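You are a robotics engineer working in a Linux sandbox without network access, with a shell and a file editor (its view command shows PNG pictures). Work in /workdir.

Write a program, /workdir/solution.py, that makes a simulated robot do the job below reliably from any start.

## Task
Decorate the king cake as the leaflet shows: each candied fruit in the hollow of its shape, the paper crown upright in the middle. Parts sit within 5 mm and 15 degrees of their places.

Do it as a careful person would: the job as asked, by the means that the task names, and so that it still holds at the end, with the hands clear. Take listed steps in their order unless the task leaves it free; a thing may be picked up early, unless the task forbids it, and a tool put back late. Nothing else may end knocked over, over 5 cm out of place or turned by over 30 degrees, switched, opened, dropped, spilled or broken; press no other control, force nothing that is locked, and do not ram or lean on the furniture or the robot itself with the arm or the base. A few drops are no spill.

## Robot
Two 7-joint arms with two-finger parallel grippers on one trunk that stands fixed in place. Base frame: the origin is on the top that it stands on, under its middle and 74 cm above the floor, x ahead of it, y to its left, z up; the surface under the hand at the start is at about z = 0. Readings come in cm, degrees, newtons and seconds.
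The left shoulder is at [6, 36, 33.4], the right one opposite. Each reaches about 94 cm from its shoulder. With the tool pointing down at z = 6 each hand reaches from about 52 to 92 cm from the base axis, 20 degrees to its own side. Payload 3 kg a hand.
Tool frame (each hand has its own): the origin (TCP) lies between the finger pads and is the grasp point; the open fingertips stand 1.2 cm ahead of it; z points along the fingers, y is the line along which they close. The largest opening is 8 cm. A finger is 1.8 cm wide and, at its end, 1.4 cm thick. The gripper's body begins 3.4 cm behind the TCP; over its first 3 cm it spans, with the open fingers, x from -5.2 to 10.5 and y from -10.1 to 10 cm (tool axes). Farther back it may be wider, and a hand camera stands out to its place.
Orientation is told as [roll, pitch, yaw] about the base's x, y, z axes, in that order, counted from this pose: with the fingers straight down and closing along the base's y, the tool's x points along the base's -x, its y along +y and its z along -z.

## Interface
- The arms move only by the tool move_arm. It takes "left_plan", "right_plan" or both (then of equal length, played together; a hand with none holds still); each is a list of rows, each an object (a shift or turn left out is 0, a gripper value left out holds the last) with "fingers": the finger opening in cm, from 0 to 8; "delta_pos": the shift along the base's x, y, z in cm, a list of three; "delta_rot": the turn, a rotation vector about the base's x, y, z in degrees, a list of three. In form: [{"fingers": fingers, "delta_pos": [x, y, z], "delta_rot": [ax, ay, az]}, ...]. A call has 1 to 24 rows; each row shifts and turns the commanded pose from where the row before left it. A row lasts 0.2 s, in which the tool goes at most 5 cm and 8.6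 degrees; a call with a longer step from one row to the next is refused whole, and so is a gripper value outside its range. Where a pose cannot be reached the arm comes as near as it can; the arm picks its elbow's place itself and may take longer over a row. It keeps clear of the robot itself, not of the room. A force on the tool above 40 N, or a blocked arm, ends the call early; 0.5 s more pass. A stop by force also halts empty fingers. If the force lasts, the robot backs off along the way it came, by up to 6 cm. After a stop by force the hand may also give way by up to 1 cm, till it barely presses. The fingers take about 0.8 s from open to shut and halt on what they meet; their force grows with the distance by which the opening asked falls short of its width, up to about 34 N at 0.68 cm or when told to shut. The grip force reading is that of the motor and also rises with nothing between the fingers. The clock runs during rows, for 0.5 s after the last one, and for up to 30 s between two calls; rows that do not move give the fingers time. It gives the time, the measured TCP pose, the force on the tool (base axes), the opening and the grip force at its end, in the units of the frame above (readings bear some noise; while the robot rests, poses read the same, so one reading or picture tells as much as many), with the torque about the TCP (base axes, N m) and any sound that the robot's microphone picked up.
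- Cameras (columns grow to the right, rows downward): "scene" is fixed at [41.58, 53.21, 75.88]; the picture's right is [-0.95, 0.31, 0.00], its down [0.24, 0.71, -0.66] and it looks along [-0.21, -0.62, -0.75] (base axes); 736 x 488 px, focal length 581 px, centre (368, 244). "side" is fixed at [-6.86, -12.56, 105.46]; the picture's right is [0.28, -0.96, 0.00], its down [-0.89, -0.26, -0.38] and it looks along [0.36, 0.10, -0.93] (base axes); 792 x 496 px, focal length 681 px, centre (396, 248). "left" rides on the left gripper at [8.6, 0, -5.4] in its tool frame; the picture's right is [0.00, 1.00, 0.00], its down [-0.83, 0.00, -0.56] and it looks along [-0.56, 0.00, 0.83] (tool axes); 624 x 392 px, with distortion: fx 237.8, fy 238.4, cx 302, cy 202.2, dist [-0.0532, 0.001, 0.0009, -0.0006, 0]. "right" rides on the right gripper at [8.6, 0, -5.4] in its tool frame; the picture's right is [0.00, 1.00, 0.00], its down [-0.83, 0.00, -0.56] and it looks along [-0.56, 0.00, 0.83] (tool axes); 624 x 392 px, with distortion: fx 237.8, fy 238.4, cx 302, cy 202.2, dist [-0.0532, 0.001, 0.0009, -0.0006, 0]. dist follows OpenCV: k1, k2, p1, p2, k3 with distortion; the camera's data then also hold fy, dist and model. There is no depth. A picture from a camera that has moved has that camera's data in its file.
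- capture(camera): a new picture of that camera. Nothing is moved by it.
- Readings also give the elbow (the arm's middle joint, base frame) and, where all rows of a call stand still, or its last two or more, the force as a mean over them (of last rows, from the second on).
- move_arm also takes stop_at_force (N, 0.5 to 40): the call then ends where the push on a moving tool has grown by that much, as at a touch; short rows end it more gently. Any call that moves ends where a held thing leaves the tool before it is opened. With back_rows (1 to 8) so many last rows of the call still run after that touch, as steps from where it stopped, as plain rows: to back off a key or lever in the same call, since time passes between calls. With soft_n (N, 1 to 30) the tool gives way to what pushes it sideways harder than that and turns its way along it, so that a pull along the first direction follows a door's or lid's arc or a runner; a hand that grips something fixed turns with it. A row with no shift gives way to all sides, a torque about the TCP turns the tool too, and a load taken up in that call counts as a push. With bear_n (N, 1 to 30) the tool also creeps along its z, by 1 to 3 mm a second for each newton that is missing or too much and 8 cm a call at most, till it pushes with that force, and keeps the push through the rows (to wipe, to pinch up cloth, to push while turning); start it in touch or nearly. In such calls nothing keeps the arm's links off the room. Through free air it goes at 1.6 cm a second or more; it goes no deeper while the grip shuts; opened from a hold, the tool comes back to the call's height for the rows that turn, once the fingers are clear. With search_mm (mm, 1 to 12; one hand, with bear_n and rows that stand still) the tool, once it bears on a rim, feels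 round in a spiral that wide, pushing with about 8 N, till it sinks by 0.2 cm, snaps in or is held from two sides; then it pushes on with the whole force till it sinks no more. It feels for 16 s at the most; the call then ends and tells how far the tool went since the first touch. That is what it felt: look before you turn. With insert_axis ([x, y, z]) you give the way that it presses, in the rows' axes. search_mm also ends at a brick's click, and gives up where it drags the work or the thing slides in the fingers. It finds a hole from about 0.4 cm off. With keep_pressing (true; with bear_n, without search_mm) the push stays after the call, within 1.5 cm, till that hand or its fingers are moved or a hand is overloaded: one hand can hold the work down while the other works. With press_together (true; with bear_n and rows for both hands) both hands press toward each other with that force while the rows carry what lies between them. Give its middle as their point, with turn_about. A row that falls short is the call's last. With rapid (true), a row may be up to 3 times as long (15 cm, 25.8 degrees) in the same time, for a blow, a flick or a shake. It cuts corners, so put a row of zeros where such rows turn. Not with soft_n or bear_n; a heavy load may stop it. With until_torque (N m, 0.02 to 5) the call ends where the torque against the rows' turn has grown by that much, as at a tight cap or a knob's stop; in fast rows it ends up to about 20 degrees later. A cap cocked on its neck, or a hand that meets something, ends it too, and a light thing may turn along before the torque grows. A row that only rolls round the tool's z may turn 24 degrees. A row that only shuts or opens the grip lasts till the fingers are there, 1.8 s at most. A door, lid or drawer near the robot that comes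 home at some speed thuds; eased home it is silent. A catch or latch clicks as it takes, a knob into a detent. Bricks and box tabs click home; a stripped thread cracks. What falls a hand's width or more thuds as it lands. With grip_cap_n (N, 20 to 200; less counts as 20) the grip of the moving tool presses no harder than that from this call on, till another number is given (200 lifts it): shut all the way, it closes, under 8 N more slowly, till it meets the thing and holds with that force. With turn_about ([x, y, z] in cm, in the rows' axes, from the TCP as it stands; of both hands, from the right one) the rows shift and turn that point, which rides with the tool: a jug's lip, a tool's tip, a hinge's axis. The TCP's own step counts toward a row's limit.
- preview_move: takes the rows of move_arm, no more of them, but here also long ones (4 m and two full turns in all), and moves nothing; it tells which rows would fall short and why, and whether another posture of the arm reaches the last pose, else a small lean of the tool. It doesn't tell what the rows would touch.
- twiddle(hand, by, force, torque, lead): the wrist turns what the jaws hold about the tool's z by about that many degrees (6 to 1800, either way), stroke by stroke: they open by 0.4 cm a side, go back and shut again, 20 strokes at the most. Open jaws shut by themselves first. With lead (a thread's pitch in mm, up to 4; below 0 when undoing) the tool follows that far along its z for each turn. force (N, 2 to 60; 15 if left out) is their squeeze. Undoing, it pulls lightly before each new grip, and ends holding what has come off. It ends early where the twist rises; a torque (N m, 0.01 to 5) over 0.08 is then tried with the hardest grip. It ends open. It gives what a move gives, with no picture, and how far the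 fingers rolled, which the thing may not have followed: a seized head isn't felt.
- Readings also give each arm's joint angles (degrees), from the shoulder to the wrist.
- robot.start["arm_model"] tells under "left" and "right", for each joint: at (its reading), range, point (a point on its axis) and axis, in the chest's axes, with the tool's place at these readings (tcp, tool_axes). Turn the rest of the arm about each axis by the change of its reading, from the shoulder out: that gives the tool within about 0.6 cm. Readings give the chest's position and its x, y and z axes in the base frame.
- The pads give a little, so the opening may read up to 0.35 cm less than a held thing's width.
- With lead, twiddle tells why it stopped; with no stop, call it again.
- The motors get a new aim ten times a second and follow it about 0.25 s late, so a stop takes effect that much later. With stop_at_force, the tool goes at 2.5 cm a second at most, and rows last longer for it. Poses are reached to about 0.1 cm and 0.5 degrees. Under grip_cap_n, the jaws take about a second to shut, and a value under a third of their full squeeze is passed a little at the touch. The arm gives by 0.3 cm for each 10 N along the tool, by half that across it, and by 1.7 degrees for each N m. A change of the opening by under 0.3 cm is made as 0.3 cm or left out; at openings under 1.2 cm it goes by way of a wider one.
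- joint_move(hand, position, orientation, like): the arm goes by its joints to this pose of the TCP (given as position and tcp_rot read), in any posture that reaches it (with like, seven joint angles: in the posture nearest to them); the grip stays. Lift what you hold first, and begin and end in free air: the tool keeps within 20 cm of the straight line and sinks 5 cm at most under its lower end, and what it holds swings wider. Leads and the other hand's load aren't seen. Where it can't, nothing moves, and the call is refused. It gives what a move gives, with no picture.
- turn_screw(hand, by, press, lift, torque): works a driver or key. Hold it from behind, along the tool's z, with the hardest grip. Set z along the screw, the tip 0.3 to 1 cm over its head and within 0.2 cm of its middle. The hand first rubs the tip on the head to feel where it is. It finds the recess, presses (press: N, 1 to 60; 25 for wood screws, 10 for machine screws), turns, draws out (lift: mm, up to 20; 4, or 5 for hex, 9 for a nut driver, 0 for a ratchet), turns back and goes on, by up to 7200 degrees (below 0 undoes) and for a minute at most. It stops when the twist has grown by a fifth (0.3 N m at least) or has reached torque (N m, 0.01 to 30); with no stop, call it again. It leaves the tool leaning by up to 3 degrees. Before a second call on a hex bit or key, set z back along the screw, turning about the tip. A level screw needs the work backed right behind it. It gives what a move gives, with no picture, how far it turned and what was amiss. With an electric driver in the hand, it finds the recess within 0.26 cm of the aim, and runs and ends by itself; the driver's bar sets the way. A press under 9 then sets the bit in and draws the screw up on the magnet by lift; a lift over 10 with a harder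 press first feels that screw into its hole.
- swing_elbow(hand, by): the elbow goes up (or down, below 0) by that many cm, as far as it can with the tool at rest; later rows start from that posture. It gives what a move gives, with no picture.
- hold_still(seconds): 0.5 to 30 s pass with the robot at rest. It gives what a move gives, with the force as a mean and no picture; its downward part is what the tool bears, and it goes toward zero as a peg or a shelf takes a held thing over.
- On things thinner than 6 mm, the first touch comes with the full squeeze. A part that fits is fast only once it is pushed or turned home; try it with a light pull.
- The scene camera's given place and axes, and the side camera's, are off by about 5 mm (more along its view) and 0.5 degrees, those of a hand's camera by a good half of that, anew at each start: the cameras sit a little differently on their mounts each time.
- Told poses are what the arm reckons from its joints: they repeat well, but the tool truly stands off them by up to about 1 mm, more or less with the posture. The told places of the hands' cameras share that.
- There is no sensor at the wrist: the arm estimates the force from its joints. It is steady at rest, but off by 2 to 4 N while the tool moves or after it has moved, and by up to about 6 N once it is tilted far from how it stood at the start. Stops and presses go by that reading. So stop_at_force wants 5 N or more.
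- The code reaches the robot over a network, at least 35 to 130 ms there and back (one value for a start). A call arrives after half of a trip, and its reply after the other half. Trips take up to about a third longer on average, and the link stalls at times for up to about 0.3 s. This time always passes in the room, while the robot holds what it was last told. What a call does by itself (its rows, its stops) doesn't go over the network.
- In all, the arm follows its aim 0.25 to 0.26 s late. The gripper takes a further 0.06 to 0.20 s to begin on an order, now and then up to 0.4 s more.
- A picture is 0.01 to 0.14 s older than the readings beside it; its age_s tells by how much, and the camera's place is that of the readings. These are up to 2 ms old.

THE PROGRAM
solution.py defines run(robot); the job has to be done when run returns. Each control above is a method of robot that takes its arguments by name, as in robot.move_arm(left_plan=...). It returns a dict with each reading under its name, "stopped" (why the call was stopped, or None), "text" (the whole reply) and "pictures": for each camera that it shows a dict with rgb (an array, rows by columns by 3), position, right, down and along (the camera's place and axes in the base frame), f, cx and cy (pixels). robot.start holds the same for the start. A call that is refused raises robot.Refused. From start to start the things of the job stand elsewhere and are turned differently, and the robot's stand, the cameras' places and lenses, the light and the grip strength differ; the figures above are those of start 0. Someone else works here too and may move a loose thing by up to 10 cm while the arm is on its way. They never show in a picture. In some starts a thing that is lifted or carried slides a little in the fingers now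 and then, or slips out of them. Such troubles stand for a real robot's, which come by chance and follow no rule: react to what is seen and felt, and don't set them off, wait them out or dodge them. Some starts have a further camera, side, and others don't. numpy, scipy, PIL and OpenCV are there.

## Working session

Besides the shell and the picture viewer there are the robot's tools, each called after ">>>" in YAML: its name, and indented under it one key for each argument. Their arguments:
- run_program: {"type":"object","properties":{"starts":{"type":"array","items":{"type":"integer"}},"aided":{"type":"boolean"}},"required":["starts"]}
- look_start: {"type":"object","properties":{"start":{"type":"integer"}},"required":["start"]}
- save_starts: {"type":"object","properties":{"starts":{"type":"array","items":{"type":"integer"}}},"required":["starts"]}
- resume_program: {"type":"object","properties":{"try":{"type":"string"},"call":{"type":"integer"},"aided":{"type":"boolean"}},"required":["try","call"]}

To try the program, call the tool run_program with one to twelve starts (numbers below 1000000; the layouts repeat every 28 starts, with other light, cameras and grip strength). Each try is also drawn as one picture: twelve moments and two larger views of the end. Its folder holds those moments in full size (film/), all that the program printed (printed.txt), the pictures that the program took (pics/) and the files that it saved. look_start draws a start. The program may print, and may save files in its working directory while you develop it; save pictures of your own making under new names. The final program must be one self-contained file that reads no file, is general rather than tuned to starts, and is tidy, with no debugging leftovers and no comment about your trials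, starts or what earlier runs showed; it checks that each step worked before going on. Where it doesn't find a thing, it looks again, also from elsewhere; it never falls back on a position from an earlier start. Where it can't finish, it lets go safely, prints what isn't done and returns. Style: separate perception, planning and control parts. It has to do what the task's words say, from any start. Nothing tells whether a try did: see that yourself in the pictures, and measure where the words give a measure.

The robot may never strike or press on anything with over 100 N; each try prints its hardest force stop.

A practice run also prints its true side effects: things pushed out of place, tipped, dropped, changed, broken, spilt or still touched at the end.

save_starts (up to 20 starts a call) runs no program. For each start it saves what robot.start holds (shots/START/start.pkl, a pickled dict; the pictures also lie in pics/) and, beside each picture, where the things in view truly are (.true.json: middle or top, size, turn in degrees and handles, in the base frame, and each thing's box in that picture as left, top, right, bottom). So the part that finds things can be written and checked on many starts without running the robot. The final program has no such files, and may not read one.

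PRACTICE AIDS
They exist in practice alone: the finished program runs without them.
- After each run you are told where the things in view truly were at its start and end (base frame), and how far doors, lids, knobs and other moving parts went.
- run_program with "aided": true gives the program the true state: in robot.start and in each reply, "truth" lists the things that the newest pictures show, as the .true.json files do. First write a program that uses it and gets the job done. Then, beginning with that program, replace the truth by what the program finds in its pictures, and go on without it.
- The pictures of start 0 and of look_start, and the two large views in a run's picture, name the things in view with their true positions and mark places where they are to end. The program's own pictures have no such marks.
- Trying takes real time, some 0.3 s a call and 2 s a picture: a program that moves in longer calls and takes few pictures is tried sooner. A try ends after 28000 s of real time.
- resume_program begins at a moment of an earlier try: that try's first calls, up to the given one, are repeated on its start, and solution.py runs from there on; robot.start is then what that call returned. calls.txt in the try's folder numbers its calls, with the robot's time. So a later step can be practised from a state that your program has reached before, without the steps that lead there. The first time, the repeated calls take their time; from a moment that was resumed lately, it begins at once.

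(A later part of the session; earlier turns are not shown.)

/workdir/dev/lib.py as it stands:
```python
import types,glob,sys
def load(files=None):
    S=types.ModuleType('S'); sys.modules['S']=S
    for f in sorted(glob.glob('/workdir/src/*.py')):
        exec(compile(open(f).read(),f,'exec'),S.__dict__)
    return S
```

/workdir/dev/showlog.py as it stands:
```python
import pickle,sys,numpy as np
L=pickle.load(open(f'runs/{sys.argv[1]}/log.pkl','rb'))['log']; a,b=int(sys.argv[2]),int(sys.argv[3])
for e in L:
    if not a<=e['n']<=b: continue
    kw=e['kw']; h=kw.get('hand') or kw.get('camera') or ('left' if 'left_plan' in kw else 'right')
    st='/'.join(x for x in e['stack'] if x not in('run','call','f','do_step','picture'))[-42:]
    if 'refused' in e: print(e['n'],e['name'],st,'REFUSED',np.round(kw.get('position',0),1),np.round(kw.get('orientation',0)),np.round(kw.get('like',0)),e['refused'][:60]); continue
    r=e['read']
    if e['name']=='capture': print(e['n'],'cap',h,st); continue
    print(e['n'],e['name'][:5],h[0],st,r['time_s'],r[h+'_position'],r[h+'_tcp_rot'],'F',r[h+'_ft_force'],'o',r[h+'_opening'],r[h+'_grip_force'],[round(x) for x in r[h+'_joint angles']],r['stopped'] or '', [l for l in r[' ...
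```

```bash
cd /workdir && cat src/b_perception.py
```

```text
# ======================================================================================
# Perception
# ======================================================================================

WOOD = Colour((22, 38), (0.32, 0.68), (25, 300))
WHITE = Colour((-200, 200), (-1, 0.28), (70, 300))
CRUMB = Colour((31, 58), (0.28, 0.8))
CRUST = Colour((6, 32), (0.56, 2))
COLOURS_ON_CAKE = {ORANGE: Colour((11, 34), (0.76, 2)),     # to tell it from the crumb
                   CROWN: Colour((28, 52), (0.36, 2))}      # its thin wall, from above against the plate
WOOD_TINT = np.array([0.26, 0.0, -0.43])    # logarithms of red, green and blue over green, under white light
DARK_LEVEL = 12.0       # added to pixel values so that their logarithms stay calm in the dark
MOUNT_SPREAD = np.array([0.3, 0.3, 0.4, 0.006, 0.006, 0.006])
TABLE_SPAN = ((-10, 90), (-130, 100))
LEVEL_WAYS = np.eye(3)[:2]
COARSE_BLUR, FINE_BLUR = 1.6, 0.8
CLEAR_OUTLINE, FAINT_OUTLINE = 0.33, 0.24


class View:
    """A picture with its camera's pose and lens. The correction of the pose is shared and may change."""

    def __init__(self, picture, camera, correction, gains):
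        self.camera, self.correction = camera, correction
        self.told_position = np.array(picture["position"], float)
        self.told_axes = np.column_stack([picture["right"], picture["down"], picture["along"]])
        self.focal = np.array([picture["f"], picture.get("fy", picture["f"])])
        self.centre = np.array([picture["cx"], picture["cy"]])
        self.distortion = np.array(picture.get("dist", np.zeros(5)), float)
        self.logs = {0: np.log(np.float32(picture["rgb"] * gains) + DARK_LEVEL)}
        self.clear = np.pad(np.ones(np.array(picture["rgb"].shape[:2]) - 6, np.uint8), 3)

    @property
    def position(self):
        return self.told_position + self.told_axes @ self.correction[:3]

    @property
    def axes(self):
        return self.told_axes @ Rotation.from_rotvec(self.correction[3:]).as_matrix()

    def project(self, points):
        local = (points - self.position) @ self.axes
        flat = local[..., :2] / np.maximum(local[..., 2:], 0.4 * np.linalg.norm(local, axis=-1, keepdims=True))
        k1, k2, p1, p2, k3 = self.distortion
        square = np.sum(flat ** 2, -1, keepdims=True).clip(None, 4)
        bent = flat * (1 + square * (k1 + square * (k2 + square * k3)) + 2 * flat @ [[p2], [p1]]) + square * [p2, p1]
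        return np.where(local[..., 2:] > 0, self.centre + self.focal * bent, -1e3)

    def point_at(self, pixel, level):
        """Where the pixel's ray meets a height."""
        flat = cv2.undistortPoints(((pixel - self.centre) / self.focal).reshape(1, 1, 2), np.eye(3), self.distortion)
        ray = self.axes @ np.append(flat, 1)
        return self.position + ray * (level - self.position[2]) / min(ray[2], -1e-3)

    def scale_at(self, point):
        """Pixels to the cm."""
        return self.focal[0] / max((point - self.position) @ self.axes[:, 2], 1.0)

    def slant_at(self, point):
        ray = self.position - point
        return np.arccos(ray[2] / np.linalg.norm(ray))

    def blurred(self, blur):
        if blur not in self.logs:
            self.logs[blur] = cv2.GaussianBlur(self.logs[0], (0, 0), blur)
        return self.logs[blur]

    def sample(self, pixels, blur=0.8):
        """Logarithms of the colours at a table of pixels."""
        return cv2.remap(self.blurred(blur), np.float32(pixels), None, cv2.INTER_LINEAR)

    def shows(self, pixels):
        return mask_at(self.clear, pixels)

    def mask_of(self, bodies, margin=0):
        """The pixels that convex bodies cover, each given by points."""
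        mask = np.zeros_like(self.clear)
        for body in bodies:
            pixels = self.project(body)
            pixels = pixels[pixels[:, 0] != -1e3]
            if len(pixels):
                cv2.fillConvexPoly(mask, cv2.convexHull(np.int32(np.round(pixels * 16))), 1, shift=4)
        return cv2.dilate(mask, np.ones((2 * margin + 1,) * 2, np.uint8))


def colours(logs):
    return np.exp(logs) - np.float32(DARK_LEVEL)


def mask_at(mask, pixels):
    column, row = np.moveaxis(np.clip(np.round(pixels), 0, np.array(mask.shape[::-1]) - 1).astype(int), -1, 0)
    return mask[row, column] > 0


def finger_bodies(opening):
    """The pad and the shank of each finger, in the tool frame."""
    def section(z, inner, outer, half_width):
        return [(x, opening / 2 + y, z) for x in (-half_width, half_width) for y in (inner, outer)]
    pad = section(FINGERTIP, 0, 1.4, FINGER_HALF_WIDTH) + section(-0.7, 0, 1.5, FINGER_HALF_WIDTH)
    shank = section(-0.4, 0.7, 1.6, FINGER_HALF_WIDTH) + section(-3.4, 1.3, 3.4, 1.2)
    return [np.array(body) * [1, side, 1] for body in (pad, shank) for side in (-1, 1)]


# ---- patterns of colour, seen from above -------------------------------------------------

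def grid(xs, ys, level=0.0):
    return np.stack(np.meshgrid(xs, ys, [level], indexing="ij"), -1)[:, :, 0]


def from_above(views, points, colour):
    """How well each point of a grid has the colour, as a mean over the views that show it."""
    total, count = 0.0, 0
    for view in views:
        pixels = view.project(points)
        shown = view.shows(pixels)
        total, count = total + shown * colour.match(colours(view.sample(pixels))), count + shown
    return np.float32(total / np.maximum(count, 1))


@dataclass(frozen=True)
class Pattern:
    """How a flat thing looks: regions(points in its frame) gives each colour's share of the points."""
    regions: callable
    level: float
    radius: float

    def scores(self, views, xs, ys, yaws):
        """How well it fits at each yaw and place, from -1 to 1."""
        step = xs[1] - xs[0]
        pad = int(self.radius / step) + 1
        around = grid(*[np.arange(-pad, pad + 1) * step] * 2)
        points = grid(*[axis[0] + np.arange(-pad, len(axis) + pad) * step for axis in (xs, ys)], self.level)
        evidence, scores = {}, np.zeros((len(yaws), len(xs), len(ys)))
        for score, yaw in zip(scores, yaws):
            regions = {colour: share / share.sum() for colour, share in self.regions(around @ turn_z(yaw)).items()}
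            for colour, share in regions.items():
                if colour not in evidence:
                    evidence[colour] = from_above(views, points, colour)
                kernel = share - (sum(regions.values()) - share) / (len(regions) - 1)
                score += cv2.filter2D(evidence[colour], -1, kernel)[pad:-pad, pad:-pad] / len(regions)
        return scores

    def find(self, views, span, yaws, step, apart_from=()):
        """Its best pose within a span of x and y, not on the given flats, and the score there."""
        for _ in range(2):
            xs, ys = (np.arange(low, high + step, step) for low, high in span)
            scores = self.scores(views, xs, ys, yaws)
            for flat in apart_from:
                scores[:, np.linalg.norm(grid(xs, ys)[..., :2] - flat.xy, axis=2) < self.radius] = -1
            turn, row, column = np.unravel_index(scores.argmax(), scores.shape)
            best = Flat(np.array([xs[row], ys[column]]), yaws[turn])
            span, step = best.xy[:, None] + [-1.5 * step, 1.5 * step], step / 3
            yaws = best.yaw + np.linspace(-0.75, 0.75, 7) * (yaws[1] - yaws[0])
        return best, scores.max()


def ramp(depth):
    """The share of a grid's cell that lies within an edge, at that depth from it."""
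    return np.clip(depth / 0.4 + 0.5, 0, 1)


def dish_regions(points):
    over = np.abs(points[..., :2]) - np.array(DISH_SIZE) / 2 + 2
    outside = np.linalg.norm(np.maximum(over, 0), axis=-1) + np.minimum(over.max(-1), 0) - 2
    return {WHITE: ramp(-outside) * ramp(outside + 2.5), WOOD: ramp(outside) * ramp(2 - outside)}


def leaflet_regions(points):
    behind, within = points[..., 0], LEAFLET_WIDTH / 2 - np.abs(points[..., 1])
    sheet = ramp(behind) * ramp(within)
    near = ramp(behind + 2) * ramp(1.5 - behind) * ramp(within + 4)
    return {WHITE: sheet * near, WOOD: (1 - sheet) * near}


def cake_regions(points):
    hollows = 0
    for seat in cake_seats(Flat(np.zeros(2), 0.0))[:-1]:
        length, width, squareness = seat.kind.hollow
        local = ((points - seat.foot) @ seat.rot)[..., :2] / [length / 2, width / 2]
        hollows = hollows + ramp((1 - np.linalg.norm(local, squareness, axis=-1)) * width / 2)
    ring = ramp(CAKE_HALF_WIDTH - 0.8 - np.abs(np.linalg.norm(points, axis=-1) - HOLLOW_RING))
    return {CRUMB: hollows, CRUST: ring * (1 - hollows)}


DISH_PATTERN = Pattern(dish_regions, DISH_RIM - 0.2, 15.5)
LEAFLET_PATTERN = Pattern(leaflet_regions, 0.0, LEAFLET_WIDTH / 2 + 5)
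CAKE_PATTERN = Pattern(cake_regions, HOLLOW_RIM, HOLLOW_RING + CAKE_HALF_WIDTH)


# ---- outlines ----------------------------------------------------------------------------

@dataclass
class Outline:
    """Points of a thing that lie on its outline in a view, with the outward normals in the picture."""
    view: View
    colour: Colour
    points: np.ndarray
    normals: np.ndarray
    share: float            # how much of the whole outline they stand for
    decoy: Colour = None    # edges against this colour may belong to something else

    @classmethod
    def of(cls, view, pieces, colour, count=48):
        """The outline of a body of convex pieces, as far as the picture shows it."""
        points, normals = [], []
        for piece in pieces:
            pixels = view.project(piece)
            loop = cv2.convexHull(np.float32(pixels), returnPoints=False)[:, 0]
            loop = np.append(loop, loop[0])
            sides = np.diff(pixels[loop], axis=0)
            run = np.append(0, np.cumsum(np.linalg.norm(sides, axis=1) + 1e-6))
            stations = np.linspace(0, run[-1], 2 * max(count // len(pieces), 10) + 1)[1::2]
            points.append(np.column_stack([np.interp(stations, run, axis) for axis in piece[loop].T]))
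            normals.append((sides[:, ::-1] * [1, -1] / np.diff(run)[:, None])[np.searchsorted(run, stations) - 1])
        points, normals = np.vstack(points), np.vstack(normals)
        whole = cls(view, colour, points, normals, 1.0)
        if len(pieces) > 1:
            whole = replace(whole.only(~mask_at(view.mask_of(pieces), view.project(points) + 2 * normals)), share=1.0)
        return whole.only(view.shows(view.project(whole.points) + whole.normals))

    def only(self, keep):
        return replace(self, points=self.points[keep], normals=self.normals[keep],
                       share=self.share * keep.sum() / max(len(keep), 1))

    def scores(self, shifts, blur):
        """For each shift, how clearly an edge with the thing's colour on its inner side runs along it."""
        if len(self.points) < 4:
            return np.zeros(len(shifts))
        pixels, step = self.view.project(self.points + shifts[:, None]), 1.3 * blur * self.normals
        deep, inner, outer, far = (self.view.sample(pixels + times * step, blur) for times in (-2, -1, 1, 2))
        jump = inner - outer
        contrast = np.linalg.norm(jump - 0.5 * jump.mean(-1, keepdims=True), axis=-1)
        belongs = self.colour.may_match(colours(deep))
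        if self.decoy:
            belongs = belongs * (1 - self.decoy.match(colours(far)))
        return np.mean(belongs * contrast / (contrast + 0.25), axis=1)

    def best_shift(self, directions, reach, blur, stiffness=0.0):
        """The shift within reach along the directions that fits best, and its score."""
        steps = np.linspace(-reach, reach, 2 * int(reach * self.view.scale_at(self.points.mean(0)) / blur + 1.5) + 1)
        shifts = np.stack(np.meshgrid(*[steps] * len(directions)), -1).reshape(-1, len(directions)) @ directions
        scores = self.scores(shifts, blur)
        best = np.argmax(scores - stiffness * np.sum(shifts ** 2, 1))
        return shifts[best], scores[best]


def hollow_rim(seat):
    rim = oval(*seat.kind.hollow)
    return seat.foot + (rim + (HOLLOW_RIM - HOLLOW_FLOOR - 0.04 * rim[:, :1] ** 2) * UP) @ seat.rot.T


def cake_hull(cake):
    outer = 2 * (HOLLOW_RING + CAKE_HALF_WIDTH)
    return cake.to_base(layered(outer, outer, [(0, 1), (3.5, 1), (5, 0.9), (CAKE_TOP, 0.75)]))


def leaflet_hull(leaflet):
    top = LEAFLET_HEIGHT * np.array([np.tan(LEAFLET_LEAN), 0, 1])
    return leaflet.to_base([share * top + [0, y, 0] for share in np.linspace(0, 1, 6)
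                            for y in np.linspace(-0.52, 0.52, 9) * LEAFLET_WIDTH])


# ---- the scene ---------------------------------------------------------------------------

class Perception:
    """Keeps the scene up to date from pictures."""

    def __init__(self, scene, start):
        self.scene = scene
        self.corrections = {camera: np.zeros(6) for camera in start["pictures"]}
        self.casts = {camera: [] for camera in start["pictures"]}
        self.sightings = []     # view, point in the cake's frame and pixel, for the hand cameras' calibration

    def view(self, picture, camera, reply):
        view = View(picture, camera, self.corrections[camera], self.white_balance(picture["rgb"], camera))
        if camera in HANDS:
            position, rot = tool_pose(reply, camera)
            fingers = [position + body @ rot.T for body in finger_bodies(reply[f"{camera}_opening"])]
            view.clear[view.mask_of(fingers) > 0] = 0
            view.clear[int(0.945 * len(view.clear)):] = 0
        return view

    def white_balance(self, rgb, camera):
        """Gains that undo the camera's colour cast, judged by the wood in its pictures so far."""
        rgb = cv2.resize(np.float32(rgb), None, fx=0.125, fy=0.125, interpolation=cv2.INTER_AREA)
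        wood = rgb[(WOOD.match(rgb) > 0.3) & (rgb.max(-1) < 245) & (rgb.min(-1) > 20)]
        if len(wood) > 0.15 * rgb[..., 0].size:
            self.casts[camera].append(np.median(np.log(wood / wood[:, 1:2]), 0) - WOOD_TINT)
        return np.exp(-np.median(self.casts[camera] or [np.zeros(3)], 0))

    # ---- the table ----

    def map_table(self, views):
        """Finds the leaflet, the dishes and the table's edges in the hands' views."""
        views = [view for view in views if view.camera in HANDS]
        if self.scene.cake:
            self.find_leaflet(views)
            self.find_dishes(views)
        self.find_edges(views)

    def find_edges(self, views):
        """The table reaches as far as its top has been seen."""
        xs, ys = (np.arange(low, high, 1.0) for low, high in TABLE_SPAN)
        wood = from_above(views, grid(xs, ys), WOOD) > 0.7
        labels, count = ndimage.label(ndimage.binary_opening(wood, np.ones((4, 4))))
        rows, columns = np.nonzero((labels > 0) & (np.bincount(labels.ravel())[labels] > 150))
        if not count or not len(rows):
            return
        self.scene.far_edge, self.scene.right_edge = xs[rows.max()], ys[columns.min()]
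        if self.scene.dishes:
            beside = max(dish.to_base(oval(*DISH_SIZE, 8))[:, 1].max() for dish in self.scene.dishes)
            lane = (xs > CLUTTER_FRONT + 2) & (xs < self.scene.cake.xy[0] + PLATE_RADIUS - 2)
            taken = ndimage.binary_opening(~wood[lane] & (ys > beside + 1), np.ones((4, 4))).any(0)
            self.scene.left_edge = ys[taken].min(initial=ys[-1]) - 1

    def find_leaflet(self, views):
        x, y = self.scene.cake.xy
        leaflet, score = LEAFLET_PATTERN.find(views, ((x + 5, x + 35), (y - 25, y + 25)),
                                              np.radians(np.arange(-30, 31, 3)), 0.6)
        if score > 0.35:
            self.scene.leaflets = [leaflet]

    def find_dishes(self, views):
        x, y = self.scene.cake.xy
        self.scene.dishes = []
        while len(self.scene.dishes) < 2:
            dish, score = DISH_PATTERN.find(views, ((x - 22, x + 22), (y - 50, y + 50)),
                                            np.radians(np.arange(0, 180, 6)), 0.6, self.scene.dishes)
            if score < 0.5:
                break
            self.scene.dishes.append(dish)

    def follow_dishes(self, view):
        """Finds those dishes anew that the view shows."""
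        for dish in self.scene.dishes:
            if view.slant_at(np.append(dish.xy, 0)) < np.radians(35):
                others = [other for other in self.scene.dishes if other is not dish]
                seen, score = DISH_PATTERN.find([view], dish.xy[:, None] + [-12, 12],
                                                np.radians(np.arange(0, 180, 6)), 0.6, others)
                if score > 0.5 and np.abs(seen.to_base(oval(*DISH_SIZE)) - dish.to_base(oval(*DISH_SIZE))).max() > 1:
                    dish.xy, dish.yaw = seen.xy, seen.yaw

    # ---- the cake ----

    def find_cake(self, views, near=None):
        """Looks for the ring of hollows, all over the table or near a place."""
        span, yaws = TABLE_SPAN, np.radians(np.arange(-60, 60, 4))
        if near:
            span, yaws = near.xy[:, None] + [-13, 13], near.yaw + yaws / (2 if self.landmark_parts() else 1)
        cake, score = CAKE_PATTERN.find(views, span, yaws, 0.4 if near else 0.6)
        if score > 0.2:
            self.scene.put_cake(cake)
        return score > 0.2

    def landmark_parts(self):
        return [part for part in self.scene.parts if self.scene.is_on_cake(part.foot)]

    def sight_cake(self, view, reach):
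        """The empty hollows and the fruits that are in plain view: where each is expected, its shift, its score."""
        fruits = [part for part in self.landmark_parts() if part.kind is not CROWN]
        marks = [(part.middle, self.outline_of(view, part)) for part in fruits]
        marks += [(hollow_rim(seat).mean(0), Outline.of(view, [hollow_rim(seat)], CRUMB))
                  for seat in self.scene.seats[:-1] if all(part.misfit(seat)[0] > 2.5 for part in fruits)]
        found = []
        for point, outline in marks:
            if outline.share > 0.7 and view.slant_at(point) < np.radians(55):
                shift, _ = outline.best_shift(LEVEL_WAYS, reach, COARSE_BLUR)
                more, score = replace(outline, points=outline.points + shift).best_shift(LEVEL_WAYS, 0.2, FINE_BLUR)
                found.append((point, shift + more, score))
        return found

    def fit_cake(self, view, calibrate):
        """Refines the cake's pose. To calibrate, it fits the hand cameras' mounts too, to all such views."""
        cake = self.scene.cake
        fresh = [(view, cake.to_local(point), view.project(point + shift))
                 for point, shift, score in self.sight_cake(view, 1.0) if score > FAINT_OUTLINE]
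        if len(fresh) < 6:
            return False
        self.sightings = self.sightings + [fresh] if calibrate else []
        groups = [(group[0][0], np.array([s[1] for s in group]), np.array([s[2] for s in group]))
                  for group in self.sightings or [fresh]]
        mounts = [self.corrections[hand] for hand in HANDS if calibrate]

        def misses(values):
            for mount, correction in zip(mounts, values[3:].reshape(-1, 6)):
                mount[:] = correction * MOUNT_SPREAD
            pose = Flat(values[:2], values[2])
            return np.concatenate([(seen.project(pose.to_base(points)) - pixels).ravel()
                                   for seen, points, pixels in groups] + [values[3:]])

        first = np.concatenate([cake.xy, [cake.yaw], *(mount / MOUNT_SPREAD for mount in mounts)])
        best = least_squares(misses, first, loss="soft_l1").x
        self.scene.put_cake(Flat(best[:2], best[2]))
        return np.median(np.abs(misses(best))) < 1.5

    def cake_has_moved(self, view):
        marks = self.sight_cake(view, 0.6)
        steady = [score > FAINT_OUTLINE and np.linalg.norm(shift) < 0.35 for _, shift, score in marks]
        return len(marks) >= 3 and np.mean(steady) < 0.3

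    # ---- the parts ----

    def colour_of(self, part):
        return COLOURS_ON_CAKE.get(part.kind, part.kind.colour) if self.scene.rests_on_cake(part) else part.kind.colour

    def outline_of(self, view, part):
        """The part's outline without what the cake hides of it."""
        outline = Outline.of(view, part.pieces(), self.colour_of(part), 96 if part.kind is CROWN else 48)
        rays, hidden = view.position - outline.points, np.zeros(len(outline.points), bool)
        for level, half_width in ((HOLLOW_RIM, CAKE_HALF_WIDTH - 1.2), (3.2, CAKE_HALF_WIDTH)):
            way = rays * np.maximum(level - outline.points[:, 2:], 0) / rays[:, 2:]
            from_middle = np.linalg.norm((outline.points + way)[:, :2] - self.scene.cake.xy, axis=1)
            hidden |= (np.linalg.norm(way[:, :2], axis=1) > 0.4) & (np.abs(from_middle - HOLLOW_RING) < half_width)
        by_sugar = part.kind is ORANGE and self.scene.rests_on_cake(part)
        return replace(outline.only(~hidden), decoy=WHITE if by_sugar else None)

    def fit_part(self, view, part, reach, turn, ways=LEVEL_WAYS, stiffness=0.0):
        """The part, shifted and turned to where its outline fits best, and the score there."""
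        coarse_turns = np.linspace(-1, 1, 2 * int(turn / 0.2 + 0.5) + 1) * min(turn, part.kind.period / 2)
        stages = ((reach, COARSE_BLUR, coarse_turns, stiffness),
                  (0.2, FINE_BLUR, np.linspace(-0.12, 0.12, 7), stiffness))
        for reach, blur, turns, stiffness in stages:
            tries = []
            for angle in turns if part.kind.period and len(turns) > 1 else [0.0]:
                turned = replace(part, rot=part.rot @ turn_z(angle))
                outline = self.outline_of(view, turned)
                if outline.share > 0.25:
                    shift, score = outline.best_shift(ways, reach, blur, stiffness)
                    tries.append((replace(turned, foot=turned.foot + shift), score))
            if not tries:
                return part, 0.0
            part, score = max(tries, key=lambda fit: fit[1])
        return part, score

    @staticmethod
    def doubt(view, part):
        return 0.03 + 0.004 * np.linalg.norm(view.position - part.middle) / np.cos(view.slant_at(part.middle)) ** 2

    def measure(self, view, part, reach=0.8, turn=0.4):
        """Fits the part near where it is known to be and blends the result in. False if it is not there."""
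        seen, score = self.fit_part(view, part, reach, turn)
        if score < FAINT_OUTLINE or not self.is_there(view, seen):
            return False
        old, new = min(part.doubt, 10) + 0.05, self.doubt(view, seen)
        weight = 1.0 if seen.misfit(part)[0] > 2 * (old + new) else old ** 2 / (old ** 2 + new ** 2)
        part.foot = part.foot + weight * (seen.foot - part.foot)
        part.rot = Rotation.from_rotvec(weight * turns_between(part.rot, seen.rot)).as_matrix() @ part.rot
        part.doubt = new * np.sqrt(weight)
        return True

    def colour_share(self, view, part):
        """How much of the part's place in the picture has its colour or is too dark to tell."""
        rgb = colours(view.blurred(FINE_BLUR)[view.mask_of(part.pieces()) & view.clear > 0])[None]
        if not rgb.size:
            return 1.0
        return self.colour_of(part).may_match(rgb).mean()

    def is_there(self, view, part):
        return self.colour_share(view, part) > 0.3

    def is_in_sight(self, view, part):
        return (np.linalg.norm(view.position - part.middle) < 50 and view.slant_at(part.middle) < np.radians(58)
                and self.outline_of(view, part).share > 0.65)

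    def spot_parts(self, view, but=None):
        """Measures the loose parts in sight anew, forgets those that are gone and adds new ones."""
        parts = self.scene.parts
        missed = [part for part in parts if part is not but and not self.scene.is_on_cake(part.foot)
                  and self.is_in_sight(view, part) and not self.measure(view, part, 0.6, 0.2)]
        covered = [cake_hull(self.scene.cake), *map(leaflet_hull, self.scene.leaflets)]
        free = view.clear & ~view.mask_of(covered + [part.points() for part in parts if part not in missed], 3)
        fresh = [part for kind in LEAFLET_STEPS for part in self.new_parts(view, kind, free)]
        for part in missed:
            if self.colour_share(view, part) < 0.2 or any(
                    other.kind is part.kind and other.misfit(part)[0] < part.kind.length for other in fresh):
                parts.remove(part)
        parts += fresh

    def new_parts(self, view, kind, free):
        """Parts of the kind among the blobs of its colour in the free pixels."""
        mask = np.uint8(kind.colour.match(colours(view.blurred(FINE_BLUR))) > 0.5) & free
        mask = cv2.morphologyEx(mask, cv2.MORPH_CLOSE, np.ones((5, 5) if kind is CROWN else (3, 3), np.uint8))
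        found = []
        for blob in cv2.findContours(mask, cv2.RETR_EXTERNAL, cv2.CHAIN_APPROX_SIMPLE)[0]:
            moments = cv2.moments(cv2.convexHull(blob))
            if moments["m00"] < 25:
                continue
            guess = self.part_at(view, kind, np.array([moments["m10"], moments["m01"]]) / moments["m00"])
            size = cv2.contourArea(cv2.convexHull(np.float32(view.project(guess.points()))))
            if not (0.3 < moments["m00"] / size < 2.5 and self.scene.is_on_table(guess.foot)
                    and self.is_in_sight(view, guess)):
                continue
            part, score = self.fit_part(view, guess, 0.3 * kind.length, np.pi / 2)
            rivals = [other for other in self.scene.parts + found if other.kind is not kind]
            if (score > CLEAR_OUTLINE and self.colour_share(view, part) > 0.45 and not self.scene.is_on_cake(part.foot)
                    and all(other.misfit(part)[0] > 1.2 for other in rivals + found)):
                found.append(replace(part, doubt=self.doubt(view, part)))
        return found

    def part_at(self, view, kind, pixel):
        level = 0.0
        for _ in range(2):
            middle = view.point_at(pixel, level + kind.height / 2)
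            level = self.scene.level_under(middle)
        return Part(kind, middle - kind.height / 2 * UP, np.eye(3))

    def measure_held(self, view, pose, load):
        """The held part's pose in the tool frame, or None if it is not between the fingers."""
        position, rot = pose
        expected = Part(load.kind, position + rot @ load.foot, rot @ load.rot)
        across = np.cross(rot[:, 1], expected.middle - view.position)
        part, score = self.fit_part(view, expected, 1.0, 0.0, [across / np.linalg.norm(across)], stiffness=0.1)
        if score < FAINT_OUTLINE or not self.is_there(view, part):
            return None
        if part.misfit(expected)[0] < 0.15:
            return load
        return Part(load.kind, rot.T @ (part.foot - position), rot.T @ part.rot)
```

```bash
cd /workdir && cat dev/build.sh && ls dev src && cat dev/hooks.py 2>/dev/null; cat dev/state.py; cat dev/ed.py
```

```text
#!/bin/bash
# usage: build.sh final | dev
cd /workdir; cat src/*.py > solution.py
[ $1 = dev ] && cat dev/hooks.py >> solution.py
python3 -m py_compile solution.py && wc -l solution.py
dev:
__pycache__
body.py
build.sh
cam.py
cases.py
data.py
dbg1.py
dbg2.py
dbg3.py
dbg4.py
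dbg5.py
e1.py
e2.py
e3.py
e4.py
e5.py
e6.py
e7.py
e8.py
e9.py
ed.py
f1.txt
f2.txt
feas.py
figs.py
gexp.py
gexp2.py
gexp3.py
grips.py
gx.py
hooks.py
jexp.py
kin.py
lib.py
m1.png
m2.png
mont.py
notes.py
refusals.py
replay.py
replay2.py
scores.py
shape.pkl
shape.py
shape2.pkl
shape2.py
showlog.py
state.py
summ.py
t.png
tile.py
top.py
truth.py
xp.py
z.png

src:
a_common.py
b_perception.py
c_planning.py
d_control.py
e_job.py


# ---------------- development hooks (never part of the final program) ----------------
import pickle, sys, time, traceback
np.set_printoptions(precision=2, suppress=True, linewidth=200)
KINDS = {'candied orange': ORANGE, 'candied cherry': CHERRY, 'candied fig': FIG, 'candied pumpkin strip': STRIP, 'paper crown': CROWN}

class Logged:
    def __init__(s, robot):
        s.r = robot; s.start = robot.start; s.Refused = robot.Refused; s.n = 0; s.log = []; s.last = robot.start; s.truth = robot.start.get('truth'); s.notes = []
    def __getattr__(s, name):
        def call(**kw):
            stack = [f.name for f in traceback.extract_stack()[:-1] if not f.name.startswith(('<', '_'))]
            s.n += 1
            try: r = getattr(s.r, name)(**kw)
            except s.Refused as e:
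                s.log.append(dict(n=s.n, name=name, kw=kw, stack=stack, refused=str(e))); raise
            if name != 'capture': s.last = r
            else: s.truth = r.get('truth')
            e = dict(n=s.n, name=name, kw=kw, stack=stack, truth=r.get('truth'), read={k: v for k, v in s.last.items() if k not in ('pictures', 'truth', 'arm_model')})
            if name == 'capture': e['cam'] = {k: v for k, v in r['pictures'][kw['camera']].items() if k != 'rgb'}
            e['scene'] = _snap(); s.log.append(e)
            return r
        return call

def true_part(t):
    c = np.array(t['centre'], float); k = KINDS[t['name']]
    return Part(k, c - k.height / 2 * UP, turn_z(np.radians(t['yaw'])))

def _traced(cls, name, show):
    plain = getattr(cls, name)
    def f(self, *a, **k):
        r = plain(self, *a, **k); show(self, r, *a); return r
    setattr(cls, name, f)
def note(*a, **k): LOG.notes.append((LOG.n, ' '.join(str(x) for x in a)))
_print = print
def print(*a, **k): note(*a); _print(f'#{LOG.n}', *a, **k)
_traced(Job, 'choose_transfer', lambda j, t, k: note('no transfer' if t is None else f"{t.part.kind.name[:6]}{'' if t.seat in j.scene.seats else '>spot'} {t.pick.hold.hand[0]}{t.pick.hold.lean_degrees:+d}{'E' * t.pick.hold.by_ends} c{t.cost:.0f} {t.part.foot[:2]}"))
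_traced(Hands, 'grip_gently', lambda h, r, hand, k, w: note(f"grip {h.opening(hand)} {h.squeeze(hand)}N"))
def _placed(j, r, hand, seat, reach, watch):
    p = j.scene.parts[-1]; note('off', p.middle - seat.middle, round(np.degrees(p.misfit(seat)[1])))
_traced(Job, 'set_down', _placed)
_traced(Job, 'examine', lambda j, r, p: print('examined', p.kind.name, p in j.scene.parts, *[np.round(x, 2) for x in min(p.misfit(s) for s in j.scene.seats)]))
def _held(e, r, view, pose, load):
    if r is not load: note('held', None if r is None else r.middle - load.middle)
_traced(Perception, 'measure_held', _held)
def _survey(j, r):
    s = j.scene; note('cake', s.cake.xy, round(np.degrees(s.cake.yaw), 1), 'dishes', len(s.dishes), 'leaflet', len(s.leaflets), 'edges', np.array([s.far_edge, s.right_edge, s.left_edge]) - s.cake.xy[[0, 1, 1]], 'parts', len(s.parts), j.planner.working_hands)
_traced(Job, 'survey', _survey)
def _snap():
    s = JOB.scene
    return dict(parts=[(p.kind.name, p.foot.copy(), p.rot.copy(), p.doubt) for p in s.parts], cake=s.cake and (s.cake.xy.copy(), s.cake.yaw), dishes=[(d.xy, d.yaw) for d in s.dishes], leaflets=[(d.xy, d.yaw) for d in s.leaflets],
                edges=(s.far_edge, s.right_edge, s.left_edge), casts={k: [np.median(v, 0)] * len(v) for k, v in JOB.eyes.casts.items() if v}, corr={k: v.copy() for k, v in JOB.eyes.corrections.items()}, loads={h: (p.kind.name, p.foot.copy(), p.rot.copy()) for h, p in JOB.loads.items()})

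def run(robot):
    global LOG, JOB
    LOG = Logged(robot); t0 = time.process_time()
    JOB = Job(LOG)
    try: JOB.run()
    except Exception: traceback.print_exc(file=sys.stdout)
    finally:
        print('pics', sum(e['name'] == 'capture' for e in LOG.log), 'cpu', round(time.process_time() - t0), 'sim', LOG.last['time_s'])
        pickle.dump(dict(log=LOG.log, notes=LOG.notes, end=_snap(), start={k: v for k, v in robot.start.items() if k != 'pictures'}), open('log.pkl', 'wb'))
import sys,time,pickle; sys.path.insert(0,'/workdir/dev')
import lib,data,cv2,numpy as np
from dataclasses import replace
S=lib.load(); np.set_printoptions(precision=2,suppress=True,linewidth=200)
K={'candied orange':S.ORANGE,'candied cherry':S.CHERRY,'candied fig':S.FIG,'candied pumpkin strip':S.STRIP,'paper crown':S.CROWN}
N={k.name:k for k in S.LEAFLET_STEPS}
def tpart(t):
    k=K[t['name']]; return S.Part(k,np.array([*t['centre'][:2],t['foot_top_z'][0]]),S.turn_z(np.radians(t['yaw'])))
_c={}
def run(r):
    if r not in _c:
        st,C=_c[r]=data.run(r); E=S.Perception(S.Scene(),st)
        for c in C[:14]: E.white_balance(c['pic']['rgb'],c['camera'])
        st['casts']=E.casts
    return _c[r]
def restore(st,c):
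    s=c['scene']; sc=S.Scene()
    if s['cake']: sc.put_cake(S.Flat(*s['cake']))
    sc.parts=[S.Part(N[n],f.copy(),R.copy(),d) for n,f,R,d in s['parts']]; sc.dishes=[S.Flat(*d) for d in s['dishes']]; sc.leaflets=[S.Flat(*d) for d in s['leaflets']]
    sc.far_edge,sc.right_edge,sc.left_edge=s['edges']; E=S.Perception(sc,st)
    for k,v in s['corr'].items(): E.corrections[k][:]=v
    if 'casts' in s: E.casts.update({k:list(v) for k,v in s['casts'].items()})
    elif 'casts' in st: E.casts={k:list(v) for k,v in st['casts'].items()}
    E.loads={h:S.Part(N[n],f,R) for h,(n,f,R) in s['loads'].items()}
    return sc,E,(E.view(c['pic'],c['camera'],c['read']) if 'pic' in c else None)
def at(r,n):
    st,C=run(r); c=next(c for c in C if c['n']>=n); return (c,)+restore(st,c)
def image(v,z=1.): return cv2.resize(np.uint8(S.colours(v.logs[0])+.5)[:,:,::-1].copy(),None,fx=z,fy=z,interpolation=cv2.INTER_CUBIC)
def dots(im,v,P,z=1.,col=(255,255,0)):
    for u in v.project(P): cv2.circle(im,tuple(np.int32((u+.5)*z)),1,col,-1)
def crop(v,point,outlines=(),text='',half=75,z=2,gain=1):
    im=cv2.convertScaleAbs(image(v,z),alpha=gain)
    for o,col in zip(outlines,[(255,255,0),(255,0,255),(0,255,0)]*9): dots(im,v,o,z,col)
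    im=cv2.getRectSubPix(im,(int(2*half*z),)*2,tuple(np.clip(v.project(point),0,[623,391])*z))
    for i,t in enumerate(text.split('\n')): cv2.putText(im,t,(2,14+15*i),0,.45,(0,255,255))
    return im
def sheet(ims,cols=4,path='/workdir/dev/t.png'):
    ims=list(ims); cols=min(cols,len(ims))
    while len(ims)%cols: ims.append(ims[0]*0)
    cv2.imwrite(path,np.vstack([np.hstack(ims[i:i+cols]) for i in range(0,len(ims),cols)]))
def sub(path, old, new):
    s=open(path).read(); assert s.count(old)==1,(path,old,s.count(old)); open(path,'w').write(s.replace(old,new))
def cut(path, start, end, new):
    s=open(path).read(); assert s.count(start)==1,(path,start,s.count(start)); i=s.index(start); j=s.index(end,i+1) if end else len(s); open(path,'w').write(s[:i]+new+s[j:])
A='/workdir/src/a_common.py'; B='/workdir/src/b_perception.py'; C='/workdir/src/c_planning.py'; D='/workdir/src/d_control.py'; J='/workdir/src/e_job.py'
```

```bash
cd /workdir && ls runs | tail -12 && python dev/showlog.py 029_start63 270 310
```

```text
025_start59
026_start59
027_start59
028_start59
029_start57
029_start58
029_start60
029_start61
029_start62
029_start63
029_start64
029_start66
270 cap right decorate/carry_out/pick_up/look
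271 move_ r /carry_out/pick_up/grip_gently/set_fingers 348.2 [35.54, -48.9, 4.14] [-7.0, -9.8, -79.8] F [-0.5, -0.2, -1.0] o 5.42 4.4 [-23, 11, -6, 162, -58, 13, 109]  
272 move_ r corate/carry_out/pick_up/move/arrive/drive 349.8 [35.54, -48.86, 12.86] [-7.0, -9.8, -79.8] F [0.7, 0.3, -1.7] o 5.42 5.0 [-21, -12, -2, 168, -28, 27, 84]  
273 cap right decorate/carry_out/pick_up/look
274 joint r er/set_down/travel/swing/joint_move/arrive 353.1 [33.71, 1.94, 12.83] [-0.2, -10.0, -22.4] F [1.9, 0.0, -1.5] o 5.42 4.7 [57, 8, -3, 144, -21, 27, 96]  
275 cap right e/carry_out/deliver/set_down/aim_load/look
276 move_ r rry_out/deliver/set_down/move/arrive/drive 354.9 [33.56, 2.08, 7.21] [-0.1, -10.0, -22.4] F [3.3, -0.5, -0.7] o 5.42 3.4 [58, 17, -4, 143, -26, 20, 101]  
277 cap right e/carry_out/deliver/set_down/aim_load/look
278 move_ r rry_out/deliver/set_down/move/arrive/drive 356.4 [33.67, 1.96, 6.0] [-0.1, -9.9, -22.4] F [1.0, -0.4, 0.6] o 5.42 4.6 [59, 19, -5, 142, -27, 18, 102]  
279 move_ r ate/carry_out/deliver/set_down/set_fingers 357.4 [33.66, 1.95, 5.99] [-0.1, -9.9, -22.4] F [1.1, -0.3, 0.7] o 5.92 0.1 [59, 19, -5, 142, -27, 18, 102]  
280 move_ r rry_out/deliver/set_down/move/arrive/drive 359.3 [33.65, 1.95, 13.83] [0.0, -10.0, -22.3] F [1.8, 0.8, -1.9] o 5.92 0.0 [57, 7, -2, 144, -20, 28, 95]  
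281 cap right decorate/carry_out/deliver/set_down/look
282 joint r t/look_from/travel/swing/joint_move/arrive 362.6 [35.54, 5.08, 21.17] [-0.2, 23.4, 59.9] F [1.4, -1.3, -2.0] o 5.92 0.0 [51, 15, 4, 115, -3, 74, -3]  
283 cap right inspect/follow_cake/look_at/look_from/look
284 joint r t/look_from/travel/swing/joint_move/arrive 364.3 [39.66, 12.97, 15.19] [0.0, 23.5, 60.0] F [0.9, -0.9, -1.8] o 5.92 0.0 [54, 34, 2, 95, -3, 75, -3]  
285 cap right ate/inspect/examine/look_at/look_from/look
286 joint r t/look_from/travel/swing/joint_move/arrive 366.2 [35.89, 6.15, 12.02] [0.0, 23.3, 59.9] F [0.0, 0.7, -1.8] o 5.92 0.0 [53, 25, 2, 115, -3, 63, -3]  
287 cap right ate/inspect/examine/look_at/look_from/look
288 joint r t/look_from/travel/swing/joint_move/arrive 397.3 [35.4, 5.82, 17.99] [0.0, 23.3, 60.0] F [0.5, -1.8, -1.0] o 5.92 0.0 [53, 18, 3, 115, -3, 70, -3]  
289 cap right decorate/look_round/look_at/look_from/look
290 joint r t/look_from/travel/swing/joint_move/arrive 428.3 [35.56, 5.14, 21.16] [0.0, 23.3, 59.9] F [0.2, -0.8, -2.1] o 5.92 0.2 [52, 15, 3, 115, -3, 73, -3]  
291 cap right inspect/follow_cake/look_at/look_from/look
292 joint r t/look_from/travel/swing/joint_move/arrive 430.0 [39.67, 12.89, 15.17] [0.0, 23.5, 60.0] F [0.6, -0.7, -1.5] o 5.92 0.0 [55, 34, 1, 95, -2, 75, -3]  
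293 cap right ate/inspect/examine/look_at/look_from/look
294 joint r t/look_from/travel/swing/joint_move/arrive 431.9 [35.71, 6.37, 12.06] [0.0, 23.3, 60.0] F [1.2, -0.2, -2.6] o 5.92 0.0 [54, 25, 1, 115, -3, 63, -3]  
295 cap right ate/inspect/examine/look_at/look_from/look
296 move_ r recover/rise/move/arrive/drive 433.2 [35.72, 6.38, 12.64] [0.0, 23.3, 60.0] F [0.3, 0.6, -2.1] o 5.92 0.0 [54, 24, 1, 115, -3, 64, -3]  
297 joint r park/travel/swing/joint_move/arrive 436.2 [49.35, -43.73, 36.05] [0.0, -0.1, -100.0] F [1.4, 0.7, -1.1] o 5.92 0.0 [-10, -20, 0, 135, 0, 64, 90]  
```

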